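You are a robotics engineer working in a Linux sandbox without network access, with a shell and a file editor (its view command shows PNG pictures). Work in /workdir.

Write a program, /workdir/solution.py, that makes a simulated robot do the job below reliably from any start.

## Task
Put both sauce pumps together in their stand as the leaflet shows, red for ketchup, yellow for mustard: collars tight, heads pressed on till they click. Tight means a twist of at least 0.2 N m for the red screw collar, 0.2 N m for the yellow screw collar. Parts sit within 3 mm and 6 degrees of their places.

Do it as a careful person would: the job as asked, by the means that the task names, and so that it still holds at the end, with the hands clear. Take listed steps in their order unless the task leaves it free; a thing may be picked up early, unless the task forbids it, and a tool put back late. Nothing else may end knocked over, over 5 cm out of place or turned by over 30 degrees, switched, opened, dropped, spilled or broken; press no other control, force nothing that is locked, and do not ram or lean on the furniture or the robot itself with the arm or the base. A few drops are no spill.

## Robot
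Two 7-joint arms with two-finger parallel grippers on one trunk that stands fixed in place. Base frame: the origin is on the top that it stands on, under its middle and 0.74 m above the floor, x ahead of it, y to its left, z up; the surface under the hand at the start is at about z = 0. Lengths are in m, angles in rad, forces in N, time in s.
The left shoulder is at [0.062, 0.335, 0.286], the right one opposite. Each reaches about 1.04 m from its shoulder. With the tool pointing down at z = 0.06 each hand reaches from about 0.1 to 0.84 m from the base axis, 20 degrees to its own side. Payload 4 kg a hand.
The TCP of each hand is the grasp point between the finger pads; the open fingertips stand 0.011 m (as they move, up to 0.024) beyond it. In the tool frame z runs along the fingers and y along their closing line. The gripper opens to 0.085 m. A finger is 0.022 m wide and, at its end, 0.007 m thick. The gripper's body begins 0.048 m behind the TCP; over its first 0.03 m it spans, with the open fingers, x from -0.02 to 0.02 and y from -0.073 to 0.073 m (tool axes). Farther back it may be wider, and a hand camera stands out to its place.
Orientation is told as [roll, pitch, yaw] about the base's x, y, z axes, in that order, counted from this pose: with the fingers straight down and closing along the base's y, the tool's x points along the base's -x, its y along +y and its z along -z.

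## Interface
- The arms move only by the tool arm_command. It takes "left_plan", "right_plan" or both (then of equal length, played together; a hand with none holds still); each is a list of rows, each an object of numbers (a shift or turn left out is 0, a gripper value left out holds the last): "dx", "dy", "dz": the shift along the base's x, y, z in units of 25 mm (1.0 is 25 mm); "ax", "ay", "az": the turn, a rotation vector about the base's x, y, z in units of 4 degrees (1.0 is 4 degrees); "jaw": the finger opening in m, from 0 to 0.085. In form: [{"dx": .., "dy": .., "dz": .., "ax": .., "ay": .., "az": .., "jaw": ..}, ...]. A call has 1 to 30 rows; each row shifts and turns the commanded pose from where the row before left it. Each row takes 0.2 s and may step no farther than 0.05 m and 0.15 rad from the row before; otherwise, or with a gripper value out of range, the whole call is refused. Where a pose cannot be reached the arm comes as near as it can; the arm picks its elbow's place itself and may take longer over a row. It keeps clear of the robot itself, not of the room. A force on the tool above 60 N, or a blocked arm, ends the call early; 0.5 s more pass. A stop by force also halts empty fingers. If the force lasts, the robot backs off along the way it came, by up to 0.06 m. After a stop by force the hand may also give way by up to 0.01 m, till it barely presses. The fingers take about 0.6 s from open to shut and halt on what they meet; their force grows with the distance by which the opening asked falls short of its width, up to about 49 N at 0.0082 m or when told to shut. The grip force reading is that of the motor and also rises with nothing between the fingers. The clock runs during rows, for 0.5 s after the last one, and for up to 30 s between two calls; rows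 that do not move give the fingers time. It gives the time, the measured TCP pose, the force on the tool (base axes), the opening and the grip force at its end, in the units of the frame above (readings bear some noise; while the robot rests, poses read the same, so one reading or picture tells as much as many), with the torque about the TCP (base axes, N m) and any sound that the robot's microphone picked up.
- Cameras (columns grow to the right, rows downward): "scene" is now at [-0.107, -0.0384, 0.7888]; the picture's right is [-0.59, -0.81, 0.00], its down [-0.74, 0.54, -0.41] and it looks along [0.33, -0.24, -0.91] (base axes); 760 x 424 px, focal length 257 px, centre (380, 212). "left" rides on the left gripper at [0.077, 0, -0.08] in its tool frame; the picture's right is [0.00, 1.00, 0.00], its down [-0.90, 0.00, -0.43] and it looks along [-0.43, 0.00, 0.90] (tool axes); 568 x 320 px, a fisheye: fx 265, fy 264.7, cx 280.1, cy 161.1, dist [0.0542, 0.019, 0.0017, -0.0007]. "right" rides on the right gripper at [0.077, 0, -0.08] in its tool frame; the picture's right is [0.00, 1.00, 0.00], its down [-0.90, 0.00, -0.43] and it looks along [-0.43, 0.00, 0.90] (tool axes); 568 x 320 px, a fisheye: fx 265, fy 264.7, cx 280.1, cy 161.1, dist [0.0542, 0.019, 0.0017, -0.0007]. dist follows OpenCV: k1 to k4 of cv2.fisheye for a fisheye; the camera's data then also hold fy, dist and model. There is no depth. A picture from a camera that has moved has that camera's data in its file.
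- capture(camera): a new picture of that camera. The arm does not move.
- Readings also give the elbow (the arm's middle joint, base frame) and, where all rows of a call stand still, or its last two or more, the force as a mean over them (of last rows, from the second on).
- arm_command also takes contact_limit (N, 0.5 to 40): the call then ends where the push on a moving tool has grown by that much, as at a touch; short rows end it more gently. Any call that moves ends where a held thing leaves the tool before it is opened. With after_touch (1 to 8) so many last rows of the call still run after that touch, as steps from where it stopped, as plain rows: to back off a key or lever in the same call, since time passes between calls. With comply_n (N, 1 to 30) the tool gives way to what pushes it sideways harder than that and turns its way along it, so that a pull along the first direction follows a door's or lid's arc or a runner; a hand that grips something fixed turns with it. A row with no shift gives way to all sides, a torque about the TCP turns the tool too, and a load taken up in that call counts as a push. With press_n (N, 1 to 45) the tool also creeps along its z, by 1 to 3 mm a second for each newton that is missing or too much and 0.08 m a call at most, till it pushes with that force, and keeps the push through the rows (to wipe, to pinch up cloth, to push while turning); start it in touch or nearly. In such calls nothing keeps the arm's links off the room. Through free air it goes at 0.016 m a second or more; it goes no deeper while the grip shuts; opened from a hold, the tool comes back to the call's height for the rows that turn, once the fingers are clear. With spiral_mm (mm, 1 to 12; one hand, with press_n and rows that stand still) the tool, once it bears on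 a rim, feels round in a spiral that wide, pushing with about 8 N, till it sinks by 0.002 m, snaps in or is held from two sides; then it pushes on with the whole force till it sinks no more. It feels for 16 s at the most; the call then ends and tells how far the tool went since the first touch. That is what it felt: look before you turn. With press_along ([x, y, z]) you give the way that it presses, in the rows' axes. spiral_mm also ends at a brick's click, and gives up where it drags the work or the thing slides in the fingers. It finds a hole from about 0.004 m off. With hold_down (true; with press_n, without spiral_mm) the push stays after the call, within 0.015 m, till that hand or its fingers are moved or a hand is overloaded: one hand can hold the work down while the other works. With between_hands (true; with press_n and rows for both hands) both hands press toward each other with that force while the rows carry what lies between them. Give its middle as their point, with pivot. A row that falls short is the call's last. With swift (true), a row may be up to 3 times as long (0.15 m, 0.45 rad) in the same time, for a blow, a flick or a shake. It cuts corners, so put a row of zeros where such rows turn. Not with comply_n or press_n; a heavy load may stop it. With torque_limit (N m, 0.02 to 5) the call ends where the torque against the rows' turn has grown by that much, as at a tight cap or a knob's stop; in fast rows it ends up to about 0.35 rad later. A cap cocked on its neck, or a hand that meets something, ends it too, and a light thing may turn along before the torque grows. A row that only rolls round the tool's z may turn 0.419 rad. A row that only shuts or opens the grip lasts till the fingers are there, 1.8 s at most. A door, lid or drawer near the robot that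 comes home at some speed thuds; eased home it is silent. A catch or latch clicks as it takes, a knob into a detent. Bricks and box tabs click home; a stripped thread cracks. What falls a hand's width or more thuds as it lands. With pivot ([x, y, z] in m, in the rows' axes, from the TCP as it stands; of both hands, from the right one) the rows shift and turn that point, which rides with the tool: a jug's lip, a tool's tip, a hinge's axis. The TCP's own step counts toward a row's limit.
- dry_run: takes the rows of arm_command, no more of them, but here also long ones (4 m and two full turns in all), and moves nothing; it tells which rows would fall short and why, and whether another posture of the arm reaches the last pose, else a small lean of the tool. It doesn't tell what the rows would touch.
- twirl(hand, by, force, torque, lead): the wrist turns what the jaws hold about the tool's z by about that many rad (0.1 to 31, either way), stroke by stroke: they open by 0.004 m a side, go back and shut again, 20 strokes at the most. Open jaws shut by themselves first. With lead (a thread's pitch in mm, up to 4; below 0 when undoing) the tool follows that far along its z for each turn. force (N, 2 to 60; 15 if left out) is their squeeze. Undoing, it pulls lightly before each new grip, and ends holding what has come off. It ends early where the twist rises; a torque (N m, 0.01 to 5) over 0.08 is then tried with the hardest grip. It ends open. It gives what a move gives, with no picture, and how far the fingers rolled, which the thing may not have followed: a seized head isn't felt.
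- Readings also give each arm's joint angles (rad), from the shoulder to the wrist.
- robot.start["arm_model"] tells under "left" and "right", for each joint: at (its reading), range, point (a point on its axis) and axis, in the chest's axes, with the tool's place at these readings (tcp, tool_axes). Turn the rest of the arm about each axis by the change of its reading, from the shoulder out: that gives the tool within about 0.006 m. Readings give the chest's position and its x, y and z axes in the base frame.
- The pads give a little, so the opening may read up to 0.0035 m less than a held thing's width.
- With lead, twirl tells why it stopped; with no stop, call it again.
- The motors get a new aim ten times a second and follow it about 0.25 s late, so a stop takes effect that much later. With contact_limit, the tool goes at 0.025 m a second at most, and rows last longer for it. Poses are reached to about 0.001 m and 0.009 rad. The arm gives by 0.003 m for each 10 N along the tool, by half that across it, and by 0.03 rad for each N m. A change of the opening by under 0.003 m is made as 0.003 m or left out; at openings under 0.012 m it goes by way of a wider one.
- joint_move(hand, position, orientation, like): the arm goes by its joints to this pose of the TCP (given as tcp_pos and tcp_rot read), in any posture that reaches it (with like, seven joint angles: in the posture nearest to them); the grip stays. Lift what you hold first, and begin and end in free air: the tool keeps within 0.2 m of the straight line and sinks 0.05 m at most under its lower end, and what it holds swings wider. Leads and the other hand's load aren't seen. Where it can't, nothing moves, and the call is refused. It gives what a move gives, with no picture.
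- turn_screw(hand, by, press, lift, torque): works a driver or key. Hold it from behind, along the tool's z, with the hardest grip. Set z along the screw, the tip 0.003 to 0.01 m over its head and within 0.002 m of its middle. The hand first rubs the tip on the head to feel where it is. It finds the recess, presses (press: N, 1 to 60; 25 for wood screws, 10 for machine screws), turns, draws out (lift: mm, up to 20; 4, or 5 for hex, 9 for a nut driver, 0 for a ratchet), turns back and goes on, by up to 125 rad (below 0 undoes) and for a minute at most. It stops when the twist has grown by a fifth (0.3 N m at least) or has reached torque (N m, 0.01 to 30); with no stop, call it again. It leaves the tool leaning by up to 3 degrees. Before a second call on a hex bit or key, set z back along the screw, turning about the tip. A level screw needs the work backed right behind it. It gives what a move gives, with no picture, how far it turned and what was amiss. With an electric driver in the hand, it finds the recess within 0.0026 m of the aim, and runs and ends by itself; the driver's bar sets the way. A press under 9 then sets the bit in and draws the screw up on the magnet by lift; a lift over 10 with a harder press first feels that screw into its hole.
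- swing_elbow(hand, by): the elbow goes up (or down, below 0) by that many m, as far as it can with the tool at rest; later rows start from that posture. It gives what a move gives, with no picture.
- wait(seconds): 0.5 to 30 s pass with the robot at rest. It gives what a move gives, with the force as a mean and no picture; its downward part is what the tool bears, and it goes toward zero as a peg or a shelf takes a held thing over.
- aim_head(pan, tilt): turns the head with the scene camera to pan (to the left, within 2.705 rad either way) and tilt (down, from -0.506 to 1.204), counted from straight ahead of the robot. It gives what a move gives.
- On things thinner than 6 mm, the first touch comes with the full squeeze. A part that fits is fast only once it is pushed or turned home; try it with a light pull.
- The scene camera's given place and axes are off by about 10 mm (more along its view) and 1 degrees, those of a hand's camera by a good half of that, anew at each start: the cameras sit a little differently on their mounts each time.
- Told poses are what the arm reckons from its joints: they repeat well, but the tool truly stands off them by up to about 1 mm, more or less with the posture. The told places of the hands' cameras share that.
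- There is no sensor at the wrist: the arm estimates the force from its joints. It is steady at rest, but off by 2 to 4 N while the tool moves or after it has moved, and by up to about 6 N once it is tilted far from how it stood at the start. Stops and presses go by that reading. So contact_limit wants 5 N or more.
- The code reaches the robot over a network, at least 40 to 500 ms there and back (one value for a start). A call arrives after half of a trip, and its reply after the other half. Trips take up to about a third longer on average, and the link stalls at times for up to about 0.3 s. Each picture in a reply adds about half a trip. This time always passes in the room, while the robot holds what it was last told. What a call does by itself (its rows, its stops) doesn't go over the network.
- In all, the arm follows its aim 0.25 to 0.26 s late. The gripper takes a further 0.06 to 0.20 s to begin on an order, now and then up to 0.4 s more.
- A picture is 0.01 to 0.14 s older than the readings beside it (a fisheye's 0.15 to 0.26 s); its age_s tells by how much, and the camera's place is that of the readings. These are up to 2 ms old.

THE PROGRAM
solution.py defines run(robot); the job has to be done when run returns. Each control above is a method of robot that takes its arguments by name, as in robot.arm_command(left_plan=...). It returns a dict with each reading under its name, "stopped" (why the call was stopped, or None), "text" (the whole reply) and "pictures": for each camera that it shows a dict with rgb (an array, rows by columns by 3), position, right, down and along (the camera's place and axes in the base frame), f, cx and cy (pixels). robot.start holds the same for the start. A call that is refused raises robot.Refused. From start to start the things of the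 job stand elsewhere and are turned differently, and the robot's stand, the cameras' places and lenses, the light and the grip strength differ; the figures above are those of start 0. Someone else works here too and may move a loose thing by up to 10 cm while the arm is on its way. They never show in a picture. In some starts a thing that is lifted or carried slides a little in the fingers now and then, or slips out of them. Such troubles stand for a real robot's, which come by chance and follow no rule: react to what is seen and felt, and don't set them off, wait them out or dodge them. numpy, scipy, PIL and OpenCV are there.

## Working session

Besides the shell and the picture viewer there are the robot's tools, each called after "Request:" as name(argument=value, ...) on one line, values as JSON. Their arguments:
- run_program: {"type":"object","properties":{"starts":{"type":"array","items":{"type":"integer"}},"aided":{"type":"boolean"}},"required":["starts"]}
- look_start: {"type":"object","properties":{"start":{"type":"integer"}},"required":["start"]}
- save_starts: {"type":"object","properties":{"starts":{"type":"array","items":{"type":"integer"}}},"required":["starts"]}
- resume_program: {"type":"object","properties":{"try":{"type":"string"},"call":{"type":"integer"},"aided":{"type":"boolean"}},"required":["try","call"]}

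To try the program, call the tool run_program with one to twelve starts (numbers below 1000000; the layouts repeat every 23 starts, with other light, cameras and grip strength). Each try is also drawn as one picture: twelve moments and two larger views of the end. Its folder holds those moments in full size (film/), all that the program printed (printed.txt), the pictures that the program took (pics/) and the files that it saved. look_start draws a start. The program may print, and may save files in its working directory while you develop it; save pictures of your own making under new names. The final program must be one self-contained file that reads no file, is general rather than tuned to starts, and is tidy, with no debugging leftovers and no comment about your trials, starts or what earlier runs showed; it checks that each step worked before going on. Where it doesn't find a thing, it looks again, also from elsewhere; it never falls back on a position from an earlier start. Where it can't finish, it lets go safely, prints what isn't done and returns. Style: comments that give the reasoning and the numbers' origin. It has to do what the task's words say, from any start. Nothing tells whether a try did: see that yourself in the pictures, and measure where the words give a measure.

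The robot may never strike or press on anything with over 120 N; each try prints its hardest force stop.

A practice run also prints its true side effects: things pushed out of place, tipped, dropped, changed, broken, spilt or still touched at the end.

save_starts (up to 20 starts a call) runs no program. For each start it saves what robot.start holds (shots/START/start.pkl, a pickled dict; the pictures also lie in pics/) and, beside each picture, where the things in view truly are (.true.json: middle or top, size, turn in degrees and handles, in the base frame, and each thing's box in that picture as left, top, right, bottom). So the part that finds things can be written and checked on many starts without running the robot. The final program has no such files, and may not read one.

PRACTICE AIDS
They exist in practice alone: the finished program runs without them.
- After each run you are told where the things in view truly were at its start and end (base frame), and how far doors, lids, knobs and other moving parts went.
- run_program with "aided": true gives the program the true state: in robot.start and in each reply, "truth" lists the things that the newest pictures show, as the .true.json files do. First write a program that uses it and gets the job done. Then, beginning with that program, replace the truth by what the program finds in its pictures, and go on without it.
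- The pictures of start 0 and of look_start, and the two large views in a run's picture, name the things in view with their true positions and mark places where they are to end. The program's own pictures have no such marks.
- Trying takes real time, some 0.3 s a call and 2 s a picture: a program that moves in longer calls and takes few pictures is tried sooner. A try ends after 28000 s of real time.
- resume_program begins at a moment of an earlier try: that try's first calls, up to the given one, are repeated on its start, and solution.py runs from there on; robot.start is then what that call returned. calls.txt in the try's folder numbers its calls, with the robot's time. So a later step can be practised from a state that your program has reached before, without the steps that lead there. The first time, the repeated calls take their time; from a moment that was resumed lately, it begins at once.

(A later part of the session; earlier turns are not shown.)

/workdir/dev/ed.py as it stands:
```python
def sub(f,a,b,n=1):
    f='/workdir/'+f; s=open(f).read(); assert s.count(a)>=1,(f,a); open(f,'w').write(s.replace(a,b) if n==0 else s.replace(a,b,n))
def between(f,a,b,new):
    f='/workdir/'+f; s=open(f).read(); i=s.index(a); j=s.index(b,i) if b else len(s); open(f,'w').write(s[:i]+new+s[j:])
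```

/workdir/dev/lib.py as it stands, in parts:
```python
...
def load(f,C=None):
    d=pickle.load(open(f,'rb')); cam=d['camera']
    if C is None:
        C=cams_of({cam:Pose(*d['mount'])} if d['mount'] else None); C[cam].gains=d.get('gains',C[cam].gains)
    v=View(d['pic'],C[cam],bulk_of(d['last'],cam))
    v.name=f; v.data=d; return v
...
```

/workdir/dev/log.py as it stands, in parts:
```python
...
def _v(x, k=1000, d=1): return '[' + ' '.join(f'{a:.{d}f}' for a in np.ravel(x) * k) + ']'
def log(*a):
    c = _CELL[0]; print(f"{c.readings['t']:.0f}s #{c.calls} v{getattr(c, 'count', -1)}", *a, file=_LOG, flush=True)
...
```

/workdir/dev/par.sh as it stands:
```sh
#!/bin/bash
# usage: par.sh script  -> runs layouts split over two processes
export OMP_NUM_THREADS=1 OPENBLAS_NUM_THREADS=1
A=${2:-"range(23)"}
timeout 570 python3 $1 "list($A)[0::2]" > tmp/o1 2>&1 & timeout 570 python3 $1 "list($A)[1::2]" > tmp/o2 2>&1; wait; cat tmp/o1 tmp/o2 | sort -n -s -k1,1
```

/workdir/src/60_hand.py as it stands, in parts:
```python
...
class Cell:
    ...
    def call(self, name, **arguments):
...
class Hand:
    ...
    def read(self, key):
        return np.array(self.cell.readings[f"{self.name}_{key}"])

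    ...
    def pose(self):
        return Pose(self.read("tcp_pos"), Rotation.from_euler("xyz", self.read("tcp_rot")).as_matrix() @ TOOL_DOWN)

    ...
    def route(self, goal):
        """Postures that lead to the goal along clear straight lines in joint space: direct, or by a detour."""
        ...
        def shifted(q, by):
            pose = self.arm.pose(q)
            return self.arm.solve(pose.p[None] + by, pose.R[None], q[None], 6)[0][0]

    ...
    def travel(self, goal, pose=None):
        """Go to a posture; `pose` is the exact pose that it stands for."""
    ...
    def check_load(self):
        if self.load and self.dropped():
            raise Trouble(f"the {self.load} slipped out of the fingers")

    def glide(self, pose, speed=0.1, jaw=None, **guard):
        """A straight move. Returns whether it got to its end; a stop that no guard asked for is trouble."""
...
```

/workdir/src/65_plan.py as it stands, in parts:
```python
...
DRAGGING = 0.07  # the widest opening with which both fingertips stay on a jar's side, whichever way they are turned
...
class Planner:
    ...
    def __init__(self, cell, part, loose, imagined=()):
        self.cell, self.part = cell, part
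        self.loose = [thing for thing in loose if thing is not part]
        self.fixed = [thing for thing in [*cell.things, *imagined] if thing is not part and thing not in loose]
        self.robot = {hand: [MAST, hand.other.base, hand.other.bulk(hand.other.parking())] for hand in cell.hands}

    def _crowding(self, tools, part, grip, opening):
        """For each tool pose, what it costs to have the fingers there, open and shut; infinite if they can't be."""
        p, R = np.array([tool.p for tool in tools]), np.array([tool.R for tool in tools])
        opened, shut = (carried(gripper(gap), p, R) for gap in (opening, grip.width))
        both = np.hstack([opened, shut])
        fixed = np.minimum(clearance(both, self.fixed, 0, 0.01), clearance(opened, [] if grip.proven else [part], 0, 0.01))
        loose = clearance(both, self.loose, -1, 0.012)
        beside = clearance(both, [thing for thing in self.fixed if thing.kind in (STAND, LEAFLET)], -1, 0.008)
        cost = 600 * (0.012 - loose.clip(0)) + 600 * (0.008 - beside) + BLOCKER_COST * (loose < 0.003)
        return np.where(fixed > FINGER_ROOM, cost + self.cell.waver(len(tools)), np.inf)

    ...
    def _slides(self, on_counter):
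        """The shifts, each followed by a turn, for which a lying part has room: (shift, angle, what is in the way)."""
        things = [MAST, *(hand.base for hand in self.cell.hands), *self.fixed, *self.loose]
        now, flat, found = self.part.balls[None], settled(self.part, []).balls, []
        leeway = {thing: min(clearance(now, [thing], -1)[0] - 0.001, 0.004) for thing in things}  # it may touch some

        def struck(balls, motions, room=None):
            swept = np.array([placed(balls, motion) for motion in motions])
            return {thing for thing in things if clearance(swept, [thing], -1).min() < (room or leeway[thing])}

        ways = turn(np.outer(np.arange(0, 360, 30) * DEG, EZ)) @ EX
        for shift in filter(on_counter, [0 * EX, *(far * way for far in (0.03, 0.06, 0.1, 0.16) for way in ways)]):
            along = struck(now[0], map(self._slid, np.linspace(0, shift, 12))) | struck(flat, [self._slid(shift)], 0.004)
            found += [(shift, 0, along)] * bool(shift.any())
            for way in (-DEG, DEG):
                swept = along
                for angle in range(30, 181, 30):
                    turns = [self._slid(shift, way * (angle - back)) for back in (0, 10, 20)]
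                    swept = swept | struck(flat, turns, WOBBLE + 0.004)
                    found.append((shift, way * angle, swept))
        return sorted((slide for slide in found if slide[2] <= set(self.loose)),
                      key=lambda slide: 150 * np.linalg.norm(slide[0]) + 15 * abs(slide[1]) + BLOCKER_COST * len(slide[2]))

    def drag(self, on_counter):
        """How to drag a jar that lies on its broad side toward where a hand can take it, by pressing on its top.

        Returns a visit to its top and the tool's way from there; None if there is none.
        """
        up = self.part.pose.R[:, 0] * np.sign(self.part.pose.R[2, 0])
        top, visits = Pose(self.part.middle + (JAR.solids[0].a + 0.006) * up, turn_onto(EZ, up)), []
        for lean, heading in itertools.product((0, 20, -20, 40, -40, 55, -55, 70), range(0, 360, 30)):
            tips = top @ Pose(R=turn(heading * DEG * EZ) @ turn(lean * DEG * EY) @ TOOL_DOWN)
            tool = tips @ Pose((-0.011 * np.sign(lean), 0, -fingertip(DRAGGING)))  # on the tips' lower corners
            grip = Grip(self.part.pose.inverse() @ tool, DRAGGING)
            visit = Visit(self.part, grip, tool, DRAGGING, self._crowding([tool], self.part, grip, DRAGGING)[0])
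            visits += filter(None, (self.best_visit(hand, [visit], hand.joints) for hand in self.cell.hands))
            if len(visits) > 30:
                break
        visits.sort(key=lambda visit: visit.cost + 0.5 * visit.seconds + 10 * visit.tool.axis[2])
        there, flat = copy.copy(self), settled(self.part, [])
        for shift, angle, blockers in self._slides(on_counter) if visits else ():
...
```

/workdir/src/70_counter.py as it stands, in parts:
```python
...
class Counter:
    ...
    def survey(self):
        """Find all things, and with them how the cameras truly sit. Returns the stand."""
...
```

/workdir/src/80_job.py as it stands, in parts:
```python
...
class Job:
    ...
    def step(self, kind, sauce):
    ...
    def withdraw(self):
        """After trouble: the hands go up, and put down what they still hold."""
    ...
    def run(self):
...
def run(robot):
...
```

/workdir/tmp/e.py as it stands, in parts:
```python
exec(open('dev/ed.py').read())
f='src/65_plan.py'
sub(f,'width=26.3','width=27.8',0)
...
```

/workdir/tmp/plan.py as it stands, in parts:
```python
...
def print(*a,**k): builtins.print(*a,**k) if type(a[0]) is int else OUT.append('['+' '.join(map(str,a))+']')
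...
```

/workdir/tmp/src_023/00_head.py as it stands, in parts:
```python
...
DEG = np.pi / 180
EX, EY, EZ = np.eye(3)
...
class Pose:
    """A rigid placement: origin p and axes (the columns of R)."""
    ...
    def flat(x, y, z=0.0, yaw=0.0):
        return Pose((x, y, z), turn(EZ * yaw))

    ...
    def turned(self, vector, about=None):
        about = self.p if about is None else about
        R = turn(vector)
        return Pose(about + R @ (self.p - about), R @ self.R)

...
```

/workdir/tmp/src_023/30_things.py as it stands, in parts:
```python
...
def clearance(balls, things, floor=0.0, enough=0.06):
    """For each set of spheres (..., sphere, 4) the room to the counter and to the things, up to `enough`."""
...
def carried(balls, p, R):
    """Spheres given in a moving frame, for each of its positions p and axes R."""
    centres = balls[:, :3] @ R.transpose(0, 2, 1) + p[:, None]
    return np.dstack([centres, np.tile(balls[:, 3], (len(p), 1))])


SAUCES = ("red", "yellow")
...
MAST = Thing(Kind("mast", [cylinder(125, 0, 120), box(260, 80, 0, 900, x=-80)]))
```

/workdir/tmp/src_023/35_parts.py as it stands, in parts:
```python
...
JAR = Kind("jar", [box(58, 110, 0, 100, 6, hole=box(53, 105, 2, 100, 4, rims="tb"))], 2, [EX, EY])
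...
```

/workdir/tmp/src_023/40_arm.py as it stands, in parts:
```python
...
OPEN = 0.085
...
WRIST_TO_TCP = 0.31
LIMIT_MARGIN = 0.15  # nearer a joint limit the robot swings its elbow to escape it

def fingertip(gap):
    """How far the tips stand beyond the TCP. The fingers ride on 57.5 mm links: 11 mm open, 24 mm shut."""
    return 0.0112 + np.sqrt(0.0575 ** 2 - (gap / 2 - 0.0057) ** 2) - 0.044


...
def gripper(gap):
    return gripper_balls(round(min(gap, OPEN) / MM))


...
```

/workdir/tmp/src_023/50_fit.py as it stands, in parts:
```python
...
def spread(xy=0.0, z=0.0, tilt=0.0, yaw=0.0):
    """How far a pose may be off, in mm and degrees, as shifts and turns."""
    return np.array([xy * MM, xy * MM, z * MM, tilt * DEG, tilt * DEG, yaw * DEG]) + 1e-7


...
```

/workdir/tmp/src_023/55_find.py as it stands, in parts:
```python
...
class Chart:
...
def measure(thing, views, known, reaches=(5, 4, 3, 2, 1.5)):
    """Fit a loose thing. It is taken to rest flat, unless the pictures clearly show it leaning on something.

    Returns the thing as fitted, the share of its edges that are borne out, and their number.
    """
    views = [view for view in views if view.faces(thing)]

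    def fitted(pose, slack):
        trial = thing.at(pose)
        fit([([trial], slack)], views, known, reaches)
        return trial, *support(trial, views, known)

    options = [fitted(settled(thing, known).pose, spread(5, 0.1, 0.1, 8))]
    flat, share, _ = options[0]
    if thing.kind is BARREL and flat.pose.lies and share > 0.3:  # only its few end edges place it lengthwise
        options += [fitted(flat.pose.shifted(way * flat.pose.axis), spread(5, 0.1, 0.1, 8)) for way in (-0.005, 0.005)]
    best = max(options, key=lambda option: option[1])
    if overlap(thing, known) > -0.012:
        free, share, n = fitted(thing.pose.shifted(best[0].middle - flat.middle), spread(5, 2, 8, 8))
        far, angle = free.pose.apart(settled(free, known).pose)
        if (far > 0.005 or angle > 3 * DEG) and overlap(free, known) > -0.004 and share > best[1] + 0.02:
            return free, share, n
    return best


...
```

```bash
cd /workdir && python - <<'E'
exec(open('dev/ed.py').read())
sub('src/65_plan.py','Pose((-0.011 * np.sign(lean), 0, -fingertip(DRAGGING)))','Pose((0.011 * np.sign(lean), 0, -fingertip(DRAGGING)))')
sub('src/65_plan.py','''        self.robot = {hand''','''        self.trunk = [MAST, *(hand.base for hand in cell.hands)]
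        self.robot = {hand''')
sub('src/65_plan.py','''things = [MAST, *(hand.base for hand in self.cell.hands), *self.fixed, *self.loose]''','''things = [*self.trunk, *self.fixed, *self.loose]''')
sub('src/65_plan.py','''        loose = clearance(both, self.loose, -1, 0.012)
''','''        arm = carried(np.vstack([gripper(opening), WRIST]), p, R)
        fixed = np.minimum(fixed, clearance(arm, self.trunk, -1, 0.012) - 0.007)
        loose = clearance(both, self.loose, -1, 0.012)
''')
sub('src/40_arm.py','''LIMIT_MARGIN =''','''WRIST = np.array([(0, 0, -WRIST_TO_TCP * share, 0.05) for share in (0.75, 0.88, 1)])  # its spheres, in the tool frame
LIMIT_MARGIN =''')
E
cat > tmp/prof.py <<'E'
import sys,cProfile,pstats; sys.argv=['x','[12]']
cProfile.run(open('/workdir/tmp/j4.py').read(),'/tmp/p.out'); pstats.Stats('/tmp/p.out').sort_stats('cumtime').print_stats(22)
E
OMP_NUM_THREADS=1 python tmp/prof.py 2>&1 | cut -c1-150 | tail -34
```

```text
12 0.16/ 10 [r lean40 1cm -30 ]ok 9s
Sat Jan  2 22:49:33 2027    /tmp/p.out

         27219734 function calls (27203101 primitive calls) in 30.081 seconds

   Ordered by: cumulative time
   List reduced from 2390 to 22 due to restriction <22>

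   ncalls  tottime  percall  cumtime  percall filename:lineno(function)
    415/1    0.008    0.000   30.092   30.092 {built-in method builtins.exec}
     3376    0.011    0.000   25.256    0.007 /workdir/src/65_plan.py:227(best_visit)
        7    0.005    0.001   22.148    3.164 /workdir/src/65_plan.py:246(transfer)
      521    0.053    0.000   21.500    0.041 /workdir/src/65_plan.py:188(_complete)
     4719    0.604    0.000   13.314    0.003 /workdir/src/40_arm.py:88(solve)
    34707    1.933    0.000   12.849    0.000 /workdir/src/30_things.py:57(clearance)
      762    0.034    0.000   10.397    0.014 /workdir/src/40_arm.py:134(follow)
    25449    3.441    0.000   10.292    0.000 /workdir/src/40_arm.py:64(forward)
   403889    7.433    0.000    7.433    0.000 {method 'reduce' of 'numpy.ufunc' objects}
        1    0.003    0.003    6.396    6.396 /workdir/src/65_plan.py:296(drag)
      168    0.000    0.000    4.771    0.028 /workdir/src/65_plan.py:308(<genexpr>)
     3386    0.051    0.000    4.006    0.001 /workdir/src/40_arm.py:110(postures)
    21447    0.061    0.000    3.102    0.000 /workdir/src/30_things.py:48(distance)
   144172    0.054    0.000    3.085    0.000 {method 'max' of 'numpy.ndarray' objects}
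    93211    0.034    0.000    2.879    0.000 {method 'min' of 'numpy.ndarray' objects}
    58273    0.226    0.000    2.799    0.000 /workdir/src/10_solids.py:25(distance)
    28624    0.618    0.000    2.506    0.000 /workdir/src/00_head.py:32(turn_vector)
```

```bash
cd /workdir && time dev/par.sh tmp/j4.py "list(range(23))"
```

```text
0 0.98/154 [r lean70 4cm 30 ][r lean55 1cm 30 ][r lean55 1cm 30 ][r lean55 2cm 30 ]ok 70s
1 0.80/108 [r lean40 2cm 30 ]ok 5s
1 0.83/125 [r lean40 4cm -30 ][r lean40 1cm -30 ]ok 13s
2 0.21/127 [r lean40 2cm -30 ]ok 10s
2 0.76/119 [r lean20 1cm 60 ]ok 14s
2 0.76/117 [r lean20 3cm -30 ]ok 6s
4 0.89/152 [r lean55 3cm -60 ][r lean55 1cm -30 ]ok 8s
5 0.82/162 [r lean40 4cm -30 ][r lean40 1cm -30 ][r lean40 1cm -30 ]ok 15s
6 0.80/151 [r lean70 1cm 60 ][r lean40 4cm 30 ]ok 21s
7 0.26/ 89 [l lean40 2cm 30 ]ok 11s
7 0.76/137 [r lean40 1cm -60 ]ok 4s
8 1.03/146 FAIL 0s
8 0.94/ 65 [l lean55 1cm -30 ]ok 11s
9 0.70/132 [r lean20 3cm -30 ]ok 4s
10 0.80/142 [r lean40 2cm -60 ][r lean20 3cm 0 ]ok 12s
10 0.20/ 11 [l lean20 1cm -30 ]ok 8s
11 0.70/100 [r lean20 3cm 0 ]ok 4s
12 0.16/ 10 [r lean40 1cm -30 ]ok 6s
13 0.92/151 [r lean70 1cm -60 ][r lean70 1cm -30 ][r lean70 1cm -30 ]ok 9s
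14 0.25/  1 [l lean20 2cm 30 ]ok 14s
14 0.67/139 [r lean0 4cm -30 ]ok 5s
15 0.75/161 [r lean40 1cm 60 ][r lean20 4cm 30 ]ok 12s
16 0.74/145 [r lean40 2cm 60 ][r lean20 3cm 0 ]ok 20s
17 0.80/163 [r lean55 1cm -60 ][r lean40 1cm -30 ]ok 6s
18 0.86/162 [r lean55 1cm -60 ][r lean55 1cm -60 ]ok 6s
20 0.27/ 98 [r lean40 2cm -30 ]ok 9s
20 0.97/ 68 [l lean70 3cm 30 ]ok 3s
20 1.10/127 FAIL 0s
21 0.85/176 [r lean40 1cm -30 ][r lean40 1cm -30 ][r lean40 1cm -30 ][r lean40 1cm -30 ]ok 12s
22 0.81/122 [r lean40 1cm -30 ][r lean40 1cm -30 ]ok 7s
real	5m5.180s
user	7m41.183s
sys	0m1.247s
```

```bash
cd /workdir && python - <<'E'
exec(open('dev/ed.py').read())
sub('src/55_find.py','''    best = max(options, key=lambda option: option[1])
''','''    if thing.kind is JAR and flat.pose.lies and share > 0.3:  # only its inside tells its mouth from its bottom
        reverse = fitted(flat.pose.turned(np.pi * EZ, flat.middle), spread(5, 0.1, 0.1, 8))
        options += [reverse] * bool(reverse[1] > share + 0.08)
    best = max(options, key=lambda option: option[1])
''')
E
cat > dev/topple.py <<'E'


# dev only: let each jar fall once, askew, during its lift or on its way; then only the first steps are done
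_TOP = {}
def _fall(hand):
    rng = _TOP['rng']
    _TOP['done'].add(hand.load)
    jar = hand.pose @ hand.hold
    angle = rng.choice([-1, 1]) * rng.uniform(15, 40) * DEG
    log('INJECT drop at', _v(jar.p, d=0), f'roll {angle / DEG:.0f}')
    hand.glide(hand.aim.turned(angle * jar.R[:, 1]).shifted(0.015 * EZ), contact_limit=10)
    hand.cell.call('arm_command', **{hand.name + '_plan': [{'jaw': OPEN, 'dz': 0.3}, {'dz': 0.3}, {'dz': 0.3}, {}, {}]})
    hand.aim = hand.pose
    hand.width = 1.0
    hand.check_load()
_leave = Job.leave
def _dropping_leave(self, visit):
    hand = visit.hand
    if hand.load.kind is JAR and hand.load not in _TOP['done'] and hand.gap > 0.05:
        if _TOP['rng'].random() < 0.5:
            leg = hand.route(visit.posture)[0]
            hand.travel(hand.joints + _TOP['rng'].uniform(0.15, 0.7) * (leg - hand.joints))
        else:
            hand.glide(hand.aim.shifted(-0.06 * EZ))
        _fall(hand)
    return _leave(self, visit)
Job.leave = _dropping_leave


def run(robot):
    _TOP['rng'] = np.random.default_rng(int(abs(np.sum(robot.start['pictures']['scene']['rgb'], dtype=np.int64))))
    _TOP['done'] = set()
    job = Job(robot)
    job.stand = job.counter.survey()
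    for sauce in SAUCES:
        job.doubted = {}
        for attempt in range(6):
            job.cell.setbacks = attempt
            try:
                job.withdraw()
                job.step(JAR, sauce)
                print(sauce, 'jar done')
                break
            except Trouble as trouble:
                print(trouble)
    job.withdraw()
E
dev/build.sh dev dev/topple.py
```

```text
2652 solution.py
```

Request:
run_program(starts=[173,174,175,176,177,178,179,180,181,182,183,184], aided=true)

```text
start 173: the program ran to its end; ended at 695 s after 332 calls; force stops 0; side effects: none; picture: runs/026_start173/film.png
truly, at the start (base frame, m): sauce jar middle [0.208, -0.357, 0.05], turned -152.0 degrees; red jar lid middle [0.589, -0.53, 0.013], turned 160.0 degrees; pump barrel middle [0.586, -0.387, 0.057], turned 49.0 degrees; valve ball middle [0.413, -0.242, 0.027], turned 86.0 degrees; pump spring middle [0.421, -0.432, 0.02], turned -87.0 degrees; red plunger middle [0.317, -0.077, 0.033], turned -74.0 degrees; sauce jar middle [0.319, 0.356, 0.05], turned -4.0 degrees; yellow jar lid middle [0.569, 0.403, 0.013], turned 142.0 degrees; pump barrel middle [0.354, 0.167, 0.057], turned -23.0 degrees; valve ball middle [0.532, 0.128, 0.027], turned 96.0 degrees; pump spring middle [0.445, 0.272, 0.009], turned 7.0 degrees; yellow plunger middle [0.334, 0.072, 0.033], turned -68.0 degrees; red screw collar middle [0.331, -0.156, 0.012], turned -116.0 degrees; red pump head middle [0.557, -0.288, 0.015], turned 121.0 degrees; yellow screw collar middle [0.462, -0.097, 0.018], turned 123.0 degrees; yellow pump head middle [0.62, 0.097, 0.015], turned 27.0 degrees
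truly, at the end (base frame, m): sauce jar middle [0.183, -0.387, 0.05], turned -137.0 degrees; red jar lid middle [0.589, -0.53, 0.013], turned 160.0 degrees; pump barrel middle [0.586, -0.387, 0.057], turned 49.0 degrees; pump spring middle [0.421, -0.432, 0.02], turned -87.0 degrees; red plunger middle [0.317, -0.077, 0.033], turned -74.0 degrees; sauce jar middle [0.25, 0.268, 0.029], turned 116.0 degrees; yellow jar lid middle [0.569, 0.403, 0.013], turned 142.0 degrees; pump barrel middle [0.358, -0.239, 0.067], turned -83.0 degrees; yellow plunger middle [0.334, 0.072, 0.033], turned -68.0 degrees; red screw collar middle [0.331, -0.156, 0.012], turned -116.0 degrees; red pump head middle [0.557, -0.288, 0.015], turned 121.0 degrees; yellow screw collar middle [0.32, 0.002, 0.012], turned 70.0 degrees; yellow pump head middle [0.62, 0.097, 0.015], turned 27.0 degrees; drying board middle [0.497, 0.175, 0.02], turned 96.0 degrees; leaflet middle [0.161, -0.046, 0.133], turned 91.0 degrees
the jar slipped out of the fingers
the jar slipped out of the fingers
the jar lies otherwise than it seemed from afar
the jar lies otherwise than it seemed from afar
the jar lies otherwise than it seemed from afar
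the jar lies otherwise than it seemed from afar
the jar lies otherwise than it seemed from afar
the jar lies otherwise than it seemed from afar
the jar lies otherwise than it seemed from afar
the jar lies otherwise than it seemed from afar
the jar lies otherwise than it seemed from afar
the jar lies otherwise than it seemed from afar

start 174: the program ran to its end; ended at 1048 s after 527 calls; force stops 0; side effects: none; picture: runs/026_start174/film.png
truly, at the start (base frame, m): sauce jar middle [0.028, -0.11, 0.05], turned 107.0 degrees; red jar lid middle [-0.042, -0.213, 0.013], turned 100.0 degrees; pump barrel middle [0.287, -0.085, 0.023], turned 121.0 degrees; valve ball middle [0.26, -0.116, 0.027], turned 2.0 degrees; pump spring middle [0.349, -0.288, 0.02], turned -49.0 degrees; red plunger middle [0.254, 0.011, 0.033], turned -57.0 degrees; sauce jar middle [0.882, -0.055, 0.05], turned -165.0 degrees; yellow jar lid middle [0.908, -0.181, 0.013], turned 105.0 degrees; pump barrel middle [0.538, -0.02, 0.057], turned -99.0 degrees; valve ball middle [0.67, -0.168, 0.027], turned 4.0 degrees; pump spring middle [0.555, -0.25, 0.02], turned -90.0 degrees; yellow plunger middle [0.468, -0.289, 0.033], turned 143.0 degrees; red screw collar middle [0.211, -0.151, 0.019], turned -107.0 degrees; red pump head middle [0.192, -0.291, 0.015], turned 77.0 degrees; yellow screw collar middle [0.694, -0.027, 0.012], turned 180.0 degrees; yellow pump head middle [0.725, -0.298, 0.015], turned -138.0 degrees
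truly, at the end (base frame, m): sauce jar middle [-0.073, -0.098, 0.029], turned 34.0 degrees; red jar lid middle [-0.042, -0.213, 0.013], turned 100.0 degrees; pump barrel middle [0.287, -0.085, 0.023], turned 121.0 degrees; pump spring middle [0.349, -0.288, 0.02], turned -49.0 degrees; red plunger middle [0.254, 0.011, 0.033], turned -57.0 degrees; sauce jar middle [0.399, -0.149, 0.056], turned -180.0 degrees; yellow jar lid middle [0.908, -0.181, 0.013], turned 105.0 degrees; pump barrel middle [0.538, -0.02, 0.057], turned -99.0 degrees; pump spring middle [0.555, -0.25, 0.02], turned -90.0 degrees; yellow plunger middle [0.468, -0.289, 0.033], turned 143.0 degrees; red screw collar middle [0.211, -0.151, 0.019], turned -107.0 degrees; red pump head middle [0.192, -0.291, 0.015], turned 77.0 degrees; yellow pump head middle [0.725, -0.298, 0.015], turned -138.0 degrees; drying board middle [0.211, -0.085, 0.02], turned -1.0 degrees
the jar slipped out of the fingers
red jar done
no jar was found for the yellow pump
no jar was found for the yellow pump
no jar was found for the yellow pump
no jar was found for the yellow pump
no jar was found for the yellow pump
no jar was found for the yellow pump

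start 175: the program ran to its end; ended at 1045 s after 603 calls; force stops 0; side effects: sauce ball red on the floor; picture: runs/026_start175/film.png
truly, at the start (base frame, m): sauce jar middle [0.667, -0.245, 0.05], turned 145.0 degrees; red jar lid middle [0.777, -0.153, 0.013], turned -63.0 degrees; pump barrel middle [0.336, -0.147, 0.057], turned 40.0 degrees; valve ball middle [0.539, -0.095, 0.027], turned 144.0 degrees; pump spring middle [0.498, -0.224, 0.02], turned -156.0 degrees; red plunger middle [0.438, -0.325, 0.033], turned 73.0 degrees; sauce jar middle [0.359, 0.237, 0.05], turned 156.0 degrees; yellow jar lid middle [0.219, 0.359, 0.013], turned 147.0 degrees; pump barrel middle [0.429, 0.011, 0.063], turned 115.0 degrees; valve ball middle [0.258, 0.14, 0.027], turned 148.0 degrees; pump spring middle [0.491, 0.094, 0.02], turned -95.0 degrees; yellow plunger middle [0.407, 0.329, 0.033], turned -79.0 degrees; red screw collar middle [0.872, -0.266, 0.012], turned 164.0 degrees; red pump head middle [0.666, -0.061, 0.015], turned -9.0 degrees; yellow screw collar middle [0.274, -0.03, 0.012], turned -94.0 degrees; yellow pump head middle [0.428, 0.157, 0.015], turned -19.0 degrees
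truly, at the end (base frame, m): sauce jar middle [0.462, -0.037, 0.056], turned 135.0 degrees; red jar lid middle [0.777, -0.153, 0.013], turned -63.0 degrees; pump barrel middle [0.336, -0.147, 0.057], turned 40.0 degrees; red plunger middle [0.438, -0.325, 0.033], turned 73.0 degrees; sauce jar middle [1.826, -0.393, -0.685], turned 129.0 degrees; yellow jar lid middle [0.219, 0.359, 0.013], turned 147.0 degrees; pump barrel middle [0.369, -0.059, 0.014], turned -34.0 degrees; valve ball middle [0.258, 0.14, 0.027], turned 148.0 degrees; pump spring middle [0.425, 0.223, 0.009], turned 6.0 degrees; yellow plunger middle [0.407, 0.329, 0.033], turned -79.0 degrees; red screw collar middle [0.872, -0.266, 0.012], turned 164.0 degrees; red pump head middle [0.666, -0.061, 0.015], turned -9.0 degrees; yellow screw collar middle [0.274, -0.03, 0.012], turned -94.0 degrees; yellow pump head middle [0.396, 0.236, 0.015], turned 28.0 degrees; drying board middle [0.199, 0.141, 0.02], turned 148.0 degrees
the jar slipped out of the fingers
the jar slipped out of the fingers
red jar done
no jar was found for the yellow pump
no jar was found for the yellow pump
no jar was found for the yellow pump
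no jar was found for the yellow pump
no jar was found for the yellow pump
no jar was found for the yellow pump

start 176: the program ran to its end; ended at 613 s after 272 calls; force stops 0; side effects: sauce barrel red on the floor; picture: runs/026_start176/film.png
truly, at the start (base frame, m): sauce jar middle [0.747, -0.413, 0.05], turned 3.0 degrees; red jar lid middle [0.923, -0.347, 0.013], turned -142.0 degrees; pump barrel middle [0.824, -0.168, 0.057], turned -114.0 degrees; valve ball middle [0.608, -0.236, 0.027], turned 115.0 degrees; pump spring middle [0.593, -0.11, 0.026], turned 42.0 degrees; red plunger middle [0.789, -0.11, 0.033], turned -112.0 degrees; sauce jar middle [0.112, 0.175, 0.05], turned -11.0 degrees; yellow jar lid middle [0.392, 0.246, 0.013], turned -10.0 degrees; pump barrel middle [0.496, 0.174, 0.057], turned -134.0 degrees; valve ball middle [0.341, 0.11, 0.027], turned 137.0 degrees; pump spring middle [0.243, -0.018, 0.02], turned -143.0 degrees; yellow plunger middle [0.556, 0.033, 0.033], turned 103.0 degrees; red screw collar middle [0.459, -0.211, 0.012], turned 148.0 degrees; red pump head middle [0.712, -0.056, 0.015], turned -180.0 degrees; yellow screw collar middle [0.192, 0.259, 0.012], turned -176.0 degrees; yellow pump head middle [0.267, 0.333, 0.015], turned 43.0 degrees
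truly, at the end (base frame, m): red jar lid middle [0.923, -0.347, 0.013], turned -142.0 degrees; valve ball middle [0.608, -0.236, 0.027], turned 115.0 degrees; red plunger middle [0.75, -0.066, 0.008], turned 43.0 degrees; sauce jar middle [-0.011, 0.189, 0.029], turned 159.0 degrees; yellow jar lid middle [0.392, 0.246, 0.013], turned -10.0 degrees; pump barrel middle [0.496, 0.174, 0.057], turned -134.0 degrees; valve ball middle [0.341, 0.11, 0.027], turned 137.0 degrees; pump spring middle [0.243, -0.018, 0.02], turned -143.0 degrees; red screw collar middle [0.459, -0.211, 0.012], turned 148.0 degrees; red pump head middle [0.712, -0.056, 0.015], turned -180.0 degrees; yellow screw collar middle [0.192, 0.259, 0.012], turned -176.0 degrees; yellow pump head middle [0.267, 0.333, 0.015], turned 43.0 degrees; drying board middle [0.284, 0.122, 0.02], turned 137.0 degrees
the jar slipped out of the fingers
the jar slipped out of the fingers
the jar lies otherwise than it seemed from afar
the jar lies otherwise than it seemed from afar
the jar lies otherwise than it seemed from afar
the jar lies otherwise than it seemed from afar
the jar lies otherwise than it seemed from afar
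the jar lies otherwise than it seemed from afar
the jar lies otherwise than it seemed from afar
the jar lies otherwise than it seemed from afar
the jar lies otherwise than it seemed from afar
the jar lies otherwise than it seemed from afar

start 177: the program ran to its end; ended at 641 s after 338 calls; force stops 0; side effects: none; picture: runs/026_start177/film.png
truly, at the start (base frame, m): sauce jar middle [0.696, -0.433, 0.05], turned 65.0 degrees; red jar lid middle [0.859, -0.194, 0.013], turned 107.0 degrees; pump barrel middle [0.648, -0.047, 0.057], turned 148.0 degrees; pump spring middle [0.47, -0.337, 0.02], turned -15.0 degrees; red plunger middle [0.597, -0.011, 0.008], turned 136.0 degrees; sauce jar middle [0.075, 0.158, 0.05], turned 39.0 degrees; yellow jar lid middle [0.315, 0.249, 0.013], turned 12.0 degrees; pump barrel middle [0.549, -0.162, 0.063], turned 47.0 degrees; valve ball middle [0.314, 0.016, 0.027], turned 133.0 degrees; pump spring middle [0.317, 0.412, 0.02], turned -173.0 degrees; yellow plunger middle [0.418, -0.151, 0.033], turned 29.0 degrees; red screw collar middle [0.46, -0.247, 0.012], turned 19.0 degrees; red pump head middle [0.735, -0.085, 0.015], turned -19.0 degrees; yellow screw collar middle [0.448, 0.068, 0.015], turned -38.0 degrees; yellow pump head middle [0.478, 0.165, 0.015], turned 0.0 degrees; leaflet middle [0.231, -0.237, 0.133], turned 136.0 degrees
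truly, at the end (base frame, m): sauce jar middle [0.532, -0.106, 0.056], turned -45.0 degrees; red jar lid middle [0.859, -0.194, 0.013], turned 107.0 degrees; pump barrel middle [0.648, -0.047, 0.057], turned 148.0 degrees; valve ball middle [0.681, -0.194, 0.027], turned 145.0 degrees; pump spring middle [0.47, -0.337, 0.02], turned -15.0 degrees; red plunger middle [0.597, -0.011, 0.008], turned 136.0 degrees; sauce jar middle [0.459, -0.034, 0.056], turned -45.0 degrees; yellow jar lid middle [0.313, 0.255, 0.013], turned 12.0 degrees; pump barrel middle [0.549, -0.162, 0.063], turned 47.0 degrees; valve ball middle [0.314, 0.016, 0.027], turned 133.0 degrees; pump spring middle [0.317, 0.412, 0.02], turned -173.0 degrees; yellow plunger middle [0.418, -0.151, 0.033], turned 29.0 degrees; red screw collar middle [0.46, -0.247, 0.012], turned 19.0 degrees; red pump head middle [0.735, -0.085, 0.015], turned -19.0 degrees; yellow screw collar middle [0.448, 0.068, 0.015], turned -38.0 degrees; yellow pump head middle [0.478, 0.165, 0.015], turned 0.0 degrees
the jar slipped out of the fingers
red jar done
the jar slipped out of the fingers
the jar lies otherwise than it seemed from afar
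yellow jar done

start 178: the program ran to its end; ended at 472 s after 215 calls; force stops 0; side effects: none; picture: runs/026_start178/film.png
truly, at the start (base frame, m): sauce jar middle [0.746, -0.494, 0.05], turned 157.0 degrees; red jar lid middle [0.857, -0.318, 0.013], turned -132.0 degrees; pump barrel middle [0.684, -0.134, 0.057], turned -50.0 degrees; valve ball middle [0.622, -0.183, 0.027], turned 127.0 degrees; pump spring middle [0.458, -0.164, 0.02], turned 130.0 degrees; red plunger middle [0.522, -0.416, 0.033], turned -5.0 degrees; sauce jar middle [0.403, 0.181, 0.05], turned 58.0 degrees; yellow jar lid middle [0.281, 0.272, 0.013], turned 3.0 degrees; pump barrel middle [0.184, 0.198, 0.057], turned -108.0 degrees; valve ball middle [0.37, 0.025, 0.027], turned 134.0 degrees; pump spring middle [0.166, 0.355, 0.02], turned 148.0 degrees; yellow plunger middle [0.349, -0.149, 0.033], turned 34.0 degrees; red screw collar middle [0.768, -0.34, 0.012], turned -168.0 degrees; red pump head middle [0.803, -0.182, 0.015], turned 11.0 degrees; yellow screw collar middle [0.158, 0.066, 0.012], turned 123.0 degrees; yellow pump head middle [0.663, -0.036, 0.015], turned -138.0 degrees
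truly, at the end (base frame, m): sauce jar middle [0.746, -0.494, 0.05], turned 157.0 degrees; red jar lid middle [0.857, -0.318, 0.013], turned -132.0 degrees; pump barrel middle [0.684, -0.134, 0.057], turned -50.0 degrees; pump spring middle [0.458, -0.164, 0.02], turned 130.0 degrees; red plunger middle [0.522, -0.416, 0.033], turned -5.0 degrees; sauce jar middle [0.425, 0.352, 0.029], turned -121.0 degrees; yellow jar lid middle [0.281, 0.272, 0.013], turned 3.0 degrees; pump barrel middle [0.184, 0.198, 0.057], turned -108.0 degrees; pump spring middle [0.166, 0.355, 0.02], turned 148.0 degrees; yellow plunger middle [0.349, -0.149, 0.033], turned 34.0 degrees; red screw collar middle [0.768, -0.34, 0.012], turned -168.0 degrees; red pump head middle [0.803, -0.182, 0.015], turned 11.0 degrees; yellow screw collar middle [0.158, 0.066, 0.012], turned 123.0 degrees; yellow pump head middle [0.663, -0.036, 0.015], turned -138.0 degrees
the jar slipped out of the fingers
the jar lies otherwise than it seemed from afar
the jar lies otherwise than it seemed from afar
the jar lies otherwise than it seemed from afar
the jar lies otherwise than it seemed from afar
the jar lies otherwise than it seemed from afar
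the jar lies otherwise than it seemed from afar
the jar lies otherwise than it seemed from afar
the jar lies otherwise than it seemed from afar
the jar lies otherwise than it seemed from afar
the jar lies otherwise than it seemed from afar
the jar lies otherwise than it seemed from afar

start 179: the program ran to its end; ended at 1127 s after 642 calls; force stops 0; side effects: none; picture: runs/026_start179/film.png
truly, at the start (base frame, m): sauce jar middle [0.812, -0.369, 0.05], turned 180.0 degrees; red jar lid middle [0.701, 0.0, 0.013], turned 58.0 degrees; pump barrel middle [0.649, -0.427, 0.057], turned 7.0 degrees; pump spring middle [0.79, -0.088, 0.02], turned -78.0 degrees; red plunger middle [0.465, -0.211, 0.033], turned 76.0 degrees; sauce jar middle [0.365, 0.297, 0.05], turned -114.0 degrees; yellow jar lid middle [0.174, 0.261, 0.013], turned 143.0 degrees; pump barrel middle [0.375, -0.133, 0.057], turned -35.0 degrees; valve ball middle [0.375, 0.128, 0.027], turned 168.0 degrees; pump spring middle [0.481, -0.034, 0.026], turned -62.0 degrees; yellow plunger middle [0.466, 0.161, 0.033], turned 76.0 degrees; red screw collar middle [0.63, -0.054, 0.012], turned -76.0 degrees; red pump head middle [0.539, -0.416, 0.015], turned -31.0 degrees; yellow screw collar middle [0.231, -0.001, 0.012], turned 30.0 degrees; yellow pump head middle [0.565, 0.123, 0.015], turned -80.0 degrees; leaflet middle [0.256, -0.232, 0.133], turned 137.0 degrees
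truly, at the end (base frame, m): sauce jar middle [0.532, -0.106, 0.056], turned 135.0 degrees; pump barrel middle [0.649, -0.427, 0.057], turned 7.0 degrees; red plunger middle [0.465, -0.211, 0.033], turned 76.0 degrees; sauce jar middle [0.421, 0.133, -0.711], turned -112.0 degrees; yellow jar lid middle [0.174, 0.261, 0.013], turned 143.0 degrees; pump barrel middle [0.375, -0.133, 0.057], turned -35.0 degrees; pump spring middle [0.579, 0.04, 0.02], turned -52.0 degrees; yellow plunger middle [0.466, 0.161, 0.033], turned 76.0 degrees; yellow screw collar middle [0.231, -0.001, 0.012], turned 30.0 degrees; yellow pump head middle [0.565, 0.123, 0.015], turned -80.0 degrees; drying board middle [0.32, 0.11, 0.02], turned 168.0 degrees
the jar slipped out of the fingers
red jar done
no jar was found for the yellow pump
no jar was found for the yellow pump
no jar was found for the yellow pump
no jar was found for the yellow pump
no jar was found for the yellow pump
no jar was found for the yellow pump

start 180: the program ran to its end; ended at 1385 s after 651 calls; force stops 0; side effects: none; picture: runs/026_start180/film.png
truly, at the start (base frame, m): sauce jar middle [0.719, -0.49, 0.05], turned -124.0 degrees; red jar lid middle [0.872, -0.367, 0.013], turned -67.0 degrees; pump barrel middle [0.406, 0.021, 0.057], turned 158.0 degrees; valve ball middle [0.604, -0.179, 0.027], turned 141.0 degrees; pump spring middle [0.856, -0.268, 0.02], turned -34.0 degrees; red plunger middle [0.603, -0.372, 0.033], turned 68.0 degrees; sauce jar middle [0.426, 0.185, 0.05], turned -160.0 degrees; yellow jar lid middle [0.286, 0.267, 0.013], turned 44.0 degrees; pump barrel middle [0.552, 0.056, 0.057], turned -73.0 degrees; valve ball middle [0.35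, 0.06, 0.027], turned 135.0 degrees; pump spring middle [0.449, 0.275, 0.02], turned 14.0 degrees; yellow plunger middle [0.475, 0.092, 0.033], turned 102.0 degrees; red screw collar middle [0.648, -0.04, 0.012], turned -96.0 degrees; red pump head middle [0.747, -0.136, 0.015], turned -3.0 degrees; yellow screw collar middle [0.229, 0.041, 0.018], turned -70.0 degrees; yellow pump head middle [0.127, 0.15, 0.015], turned 128.0 degrees
truly, at the end (base frame, m): sauce jar middle [0.533, -0.108, 0.056], turned -45.0 degrees; red jar lid middle [0.872, -0.367, 0.013], turned -67.0 degrees; pump barrel middle [0.367, 0.11, 0.016], turned -35.0 degrees; pump spring middle [0.856, -0.268, 0.02], turned -34.0 degrees; red plunger middle [0.603, -0.372, 0.033], turned 68.0 degrees; sauce jar middle [0.42, 0.073, 0.038], turned -104.0 degrees; yellow jar lid middle [0.286, 0.267, 0.013], turned 44.0 degrees; pump barrel middle [0.552, 0.056, 0.057], turned -73.0 degrees; pump spring middle [0.449, 0.275, 0.02], turned 14.0 degrees; yellow plunger middle [0.486, 0.149, 0.008], turned 180.0 degrees; red screw collar middle [0.648, -0.04, 0.012], turned -96.0 degrees; red pump head middle [0.747, -0.136, 0.015], turned -3.0 degrees; yellow screw collar middle [0.229, 0.041, 0.018], turned -69.0 degrees; yellow pump head middle [0.127, 0.15, 0.015], turned 128.0 degrees
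the jar slipped out of the fingers
the jar slipped out of the fingers
red jar done
no jar was found for the yellow pump
no jar was found for the yellow pump
no jar was found for the yellow pump
no jar was found for the yellow pump
no jar was found for the yellow pump
no jar was found for the yellow pump

start 181: the program ran to its end; ended at 1136 s after 457 calls; force stops 0; side effects: none; picture: runs/026_start181/film.png
truly, at the start (base frame, m): sauce jar middle [1.016, 0.037, 0.05], turned 108.0 degrees; red jar lid middle [1.031, 0.203, 0.013], turned -168.0 degrees; pump barrel middle [0.637, 0.017, 0.057], turned -149.0 degrees; pump spring middle [0.714, 0.229, 0.02], turned 74.0 degrees; red plunger middle [0.728, 0.286, 0.033], turned -115.0 degrees; sauce jar middle [0.119, 0.057, 0.05], turned -174.0 degrees; yellow jar lid middle [0.202, 0.33, 0.013], turned 144.0 degrees; pump barrel middle [0.367, -0.019, 0.057], turned -54.0 degrees; valve ball middle [0.328, 0.154, 0.027], turned 147.0 degrees; pump spring middle [0.078, 0.212, 0.02], turned -52.0 degrees; yellow plunger middle [0.393, 0.214, 0.033], turned 0.0 degrees; red screw collar middle [0.684, 0.119, 0.015], turned -167.0 degrees; red pump head middle [0.558, 0.031, 0.015], turned -154.0 degrees; yellow screw collar middle [0.403, 0.312, 0.012], turned -103.0 degrees; yellow pump head middle [0.529, 0.265, 0.015], turned 123.0 degrees; drying board middle [0.27, 0.157, 0.02], turned 147.0 degrees
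truly, at the end (base frame, m): sauce jar middle [1.016, 0.037, 0.05], turned 108.0 degrees; red jar lid middle [1.031, 0.203, 0.013], turned -168.0 degrees; pump barrel middle [0.637, 0.017, 0.057], turned -149.0 degrees; valve ball middle [0.802, 0.185, 0.027], turned 169.0 degrees; pump spring middle [0.714, 0.229, 0.02], turned 74.0 degrees; red plunger middle [0.728, 0.286, 0.033], turned -115.0 degrees; sauce jar middle [0.29, -0.026, 0.029], turned -38.0 degrees; yellow jar lid middle [0.202, 0.33, 0.013], turned 144.0 degrees; pump barrel middle [0.792, 0.131, 0.067], turned -56.0 degrees; valve ball middle [0.328, 0.154, 0.027], turned 147.0 degrees; pump spring middle [0.078, 0.212, 0.02], turned -52.0 degrees; yellow plunger middle [0.393, 0.214, 0.033], turned 0.0 degrees; red screw collar middle [0.684, 0.119, 0.015], turned -167.0 degrees; red pump head middle [0.558, 0.031, 0.015], turned -154.0 degrees; yellow screw collar middle [0.403, 0.312, 0.012], turned -103.0 degrees; yellow pump head middle [0.529, 0.265, 0.015], turned 123.0 degrees
the jar slipped out of the fingers
the jar lies otherwise than it seemed from afar
no clear way for the right arm
the jar is not where it was
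no clear way for the right arm
no clear way for the right arm
the jar lies otherwise than it seemed from afar
the jar lies otherwise than it seemed from afar
the jar lies otherwise than it seemed from afar
no clear way for the right arm
the jar lies otherwise than it seemed from afar
the jar lies otherwise than it seemed from afar

start 182: the program ran to its end; ended at 373 s after 204 calls; force stops 0; side effects: none; picture: runs/026_start182/film.png
truly, at the start (base frame, m): sauce jar middle [0.826, -0.383, 0.05], turned -6.0 degrees; red jar lid middle [0.871, -0.225, 0.013], turned -127.0 degrees; pump barrel middle [0.83, -0.137, 0.057], turned -137.0 degrees; pump spring middle [0.468, -0.211, 0.02], turned 139.0 degrees; red plunger middle [0.492, -0.256, 0.033], turned 151.0 degrees; sauce jar middle [0.453, 0.141, 0.05], turned 56.0 degrees; yellow jar lid middle [0.299, 0.268, 0.013], turned 140.0 degrees; pump barrel middle [0.672, -0.129, 0.057], turned 62.0 degrees; valve ball middle [0.354, 0.056, 0.027], turned 137.0 degrees; pump spring middle [0.418, -0.183, 0.02], turned 103.0 degrees; yellow plunger middle [0.578, 0.127, 0.033], turned -37.0 degrees; red screw collar middle [0.739, -0.099, 0.012], turned -5.0 degrees; red pump head middle [0.574, -0.493, 0.015], turned 26.0 degrees; yellow screw collar middle [0.366, -0.141, 0.012], turned 82.0 degrees; yellow pump head middle [0.532, 0.055, 0.015], turned 101.0 degrees; leaflet middle [0.257, -0.249, 0.133], turned 134.0 degrees
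truly, at the end (base frame, m): sauce jar middle [0.459, -0.034, 0.056], turned 135.0 degrees; red jar lid middle [0.871, -0.225, 0.013], turned -127.0 degrees; pump barrel middle [0.83, -0.137, 0.057], turned -137.0 degrees; valve ball middle [0.601, -0.237, 0.027], turned 136.0 degrees; pump spring middle [0.468, -0.211, 0.02], turned 139.0 degrees; red plunger middle [0.492, -0.256, 0.033], turned 151.0 degrees; sauce jar middle [0.532, -0.108, 0.056], turned -45.0 degrees; yellow jar lid middle [0.299, 0.268, 0.013], turned 140.0 degrees; pump barrel middle [0.672, -0.129, 0.057], turned 62.0 degrees; valve ball middle [0.354, 0.056, 0.027], turned 137.0 degrees; pump spring middle [0.418, -0.183, 0.02], turned 103.0 degrees; yellow plunger middle [0.578, 0.127, 0.033], turned -37.0 degrees; red screw collar middle [0.739, -0.099, 0.012], turned -5.0 degrees; red pump head middle [0.574, -0.493, 0.015], turned 26.0 degrees; yellow screw collar middle [0.366, -0.141, 0.012], turned 82.0 degrees; yellow pump head middle [0.532, 0.055, 0.015], turned 101.0 degrees
the jar slipped out of the fingers
red jar done
yellow jar done

start 183: the program ran to its end; ended at 664 s after 280 calls; force stops 0; side effects: none; picture: runs/026_start183/film.png
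truly, at the start (base frame, m): sauce jar middle [0.843, -0.345, 0.05], turned 121.0 degrees; red jar lid middle [0.926, -0.259, 0.013], turned 39.0 degrees; pump barrel middle [0.548, -0.212, 0.057], turned -157.0 degrees; pump spring middle [0.689, -0.092, 0.02], turned 86.0 degrees; red plunger middle [0.465, -0.114, 0.039], turned -162.0 degrees; sauce jar middle [0.069, 0.203, 0.05], turned 38.0 degrees; yellow jar lid middle [0.512, 0.131, 0.013], turned -84.0 degrees; pump barrel middle [0.384, -0.169, 0.057], turned -69.0 degrees; valve ball middle [0.352, 0.079, 0.027], turned 130.0 degrees; pump spring middle [0.323, 0.219, 0.02], turned -69.0 degrees; yellow plunger middle [0.303, -0.049, 0.033], turned -1.0 degrees; red screw collar middle [0.746, -0.126, 0.012], turned 6.0 degrees; red pump head middle [0.602, -0.371, 0.015], turned 48.0 degrees; yellow screw collar middle [0.246, -0.01, 0.012], turned -137.0 degrees; yellow pump head middle [0.583, -0.005, 0.015], turned 76.0 degrees; leaflet middle [0.262, -0.263, 0.133], turned 138.0 degrees
truly, at the end (base frame, m): sauce jar middle [0.533, -0.107, 0.056], turned 135.0 degrees; red jar lid middle [0.926, -0.259, 0.013], turned 39.0 degrees; pump barrel middle [0.548, -0.212, 0.057], turned -157.0 degrees; pump spring middle [0.675, -0.086, 0.02], turned 86.0 degrees; red plunger middle [0.462, -0.221, 0.033], turned -156.0 degrees; sauce jar middle [0.066, 0.152, 0.029], turned 156.0 degrees; yellow jar lid middle [0.512, 0.131, 0.013], turned -84.0 degrees; pump barrel middle [0.384, -0.169, 0.057], turned -69.0 degrees; valve ball middle [0.352, 0.079, 0.027], turned 130.0 degrees; pump spring middle [0.337, 0.245, 0.009], turned -33.0 degrees; yellow plunger middle [0.303, -0.049, 0.033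], turned -1.0 degrees; red screw collar middle [0.716, -0.097, 0.012], turned 40.0 degrees; red pump head middle [0.602, -0.371, 0.015], turned 48.0 degrees; yellow screw collar middle [0.246, -0.01, 0.012], turned -137.0 degrees; yellow pump head middle [0.583, -0.005, 0.015], turned 76.0 degrees; drying board middle [0.297, 0.099, 0.02], turned 130.0 degrees
the jar slipped out of the fingers
the red collar and the spring is not where it was
red jar done
the jar slipped out of the fingers
the jar lies otherwise than it seemed from afar
the jar lies otherwise than it seemed from afar
the jar lies otherwise than it seemed from afar
the jar lies otherwise than it seemed from afar
the jar lies otherwise than it seemed from afar

start 184: the program ran to its end; ended at 536 s after 252 calls; force stops 0; side effects: none; picture: runs/026_start184/film.png
truly, at the start (base frame, m): sauce jar middle [0.066, -0.161, 0.05], turned -20.0 degrees; red jar lid middle [0.207, -0.29, 0.013], turned 89.0 degrees; pump barrel middle [0.529, -0.284, 0.057], turned -83.0 degrees; valve ball middle [0.33, -0.11, 0.027], turned 15.0 degrees; pump spring middle [0.266, 0.001, 0.009], turned -5.0 degrees; red plunger middle [0.466, -0.03, 0.033], turned -17.0 degrees; sauce jar middle [0.955, -0.11, 0.05], turned -165.0 degrees; yellow jar lid middle [0.922, -0.297, 0.013], turned 79.0 degrees; pump barrel middle [1.05, -0.125, 0.057], turned 43.0 degrees; pump spring middle [0.586, -0.273, 0.02], turned -169.0 degrees; yellow plunger middle [0.789, -0.361, 0.033], turned -121.0 degrees; red screw collar middle [0.419, -0.121, 0.015], turned 98.0 degrees; red pump head middle [0.362, -0.288, 0.015], turned 175.0 degrees; yellow screw collar middle [0.554, -0.048, 0.012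], turned 71.0 degrees; yellow pump head middle [0.762, -0.209, 0.015], turned 124.0 degrees; leaflet middle [0.418, 0.161, 0.133], turned -20.0 degrees
truly, at the end (base frame, m): sauce jar middle [0.194, -0.186, 0.036], turned 17.0 degrees; red jar lid middle [0.207, -0.29, 0.013], turned 89.0 degrees; pump barrel middle [0.529, -0.284, 0.057], turned -83.0 degrees; valve ball middle [0.33, -0.11, 0.027], turned 15.0 degrees; pump spring middle [0.266, 0.001, 0.009], turned -5.0 degrees; red plunger middle [0.466, -0.03, 0.033], turned -17.0 degrees; sauce jar middle [0.499, -0.149, 0.056], turned -180.0 degrees; yellow jar lid middle [0.922, -0.297, 0.013], turned 79.0 degrees; pump barrel middle [1.05, -0.125, 0.057], turned 43.0 degrees; valve ball middle [0.732, -0.112, 0.027], turned 7.0 degrees; pump spring middle [0.586, -0.273, 0.02], turned -169.0 degrees; yellow plunger middle [0.789, -0.361, 0.033], turned -121.0 degrees; red screw collar middle [0.419, -0.121, 0.015], turned 98.0 degrees; red pump head middle [0.362, -0.288, 0.015], turned 175.0 degrees; yellow screw collar middle [0.554, -0.048, 0.012], turned 71.0 degrees; yellow pump head middle [0.762, -0.209, 0.015], turned 124.0 degrees
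red jar done
the jar slipped out of the fingers
the jar lies otherwise than it seemed from afar
the red lid and the jar is not where it was
the jar lies otherwise than it seemed from afar
no clear way for the right arm
the jar lies otherwise than it seemed from afar
```

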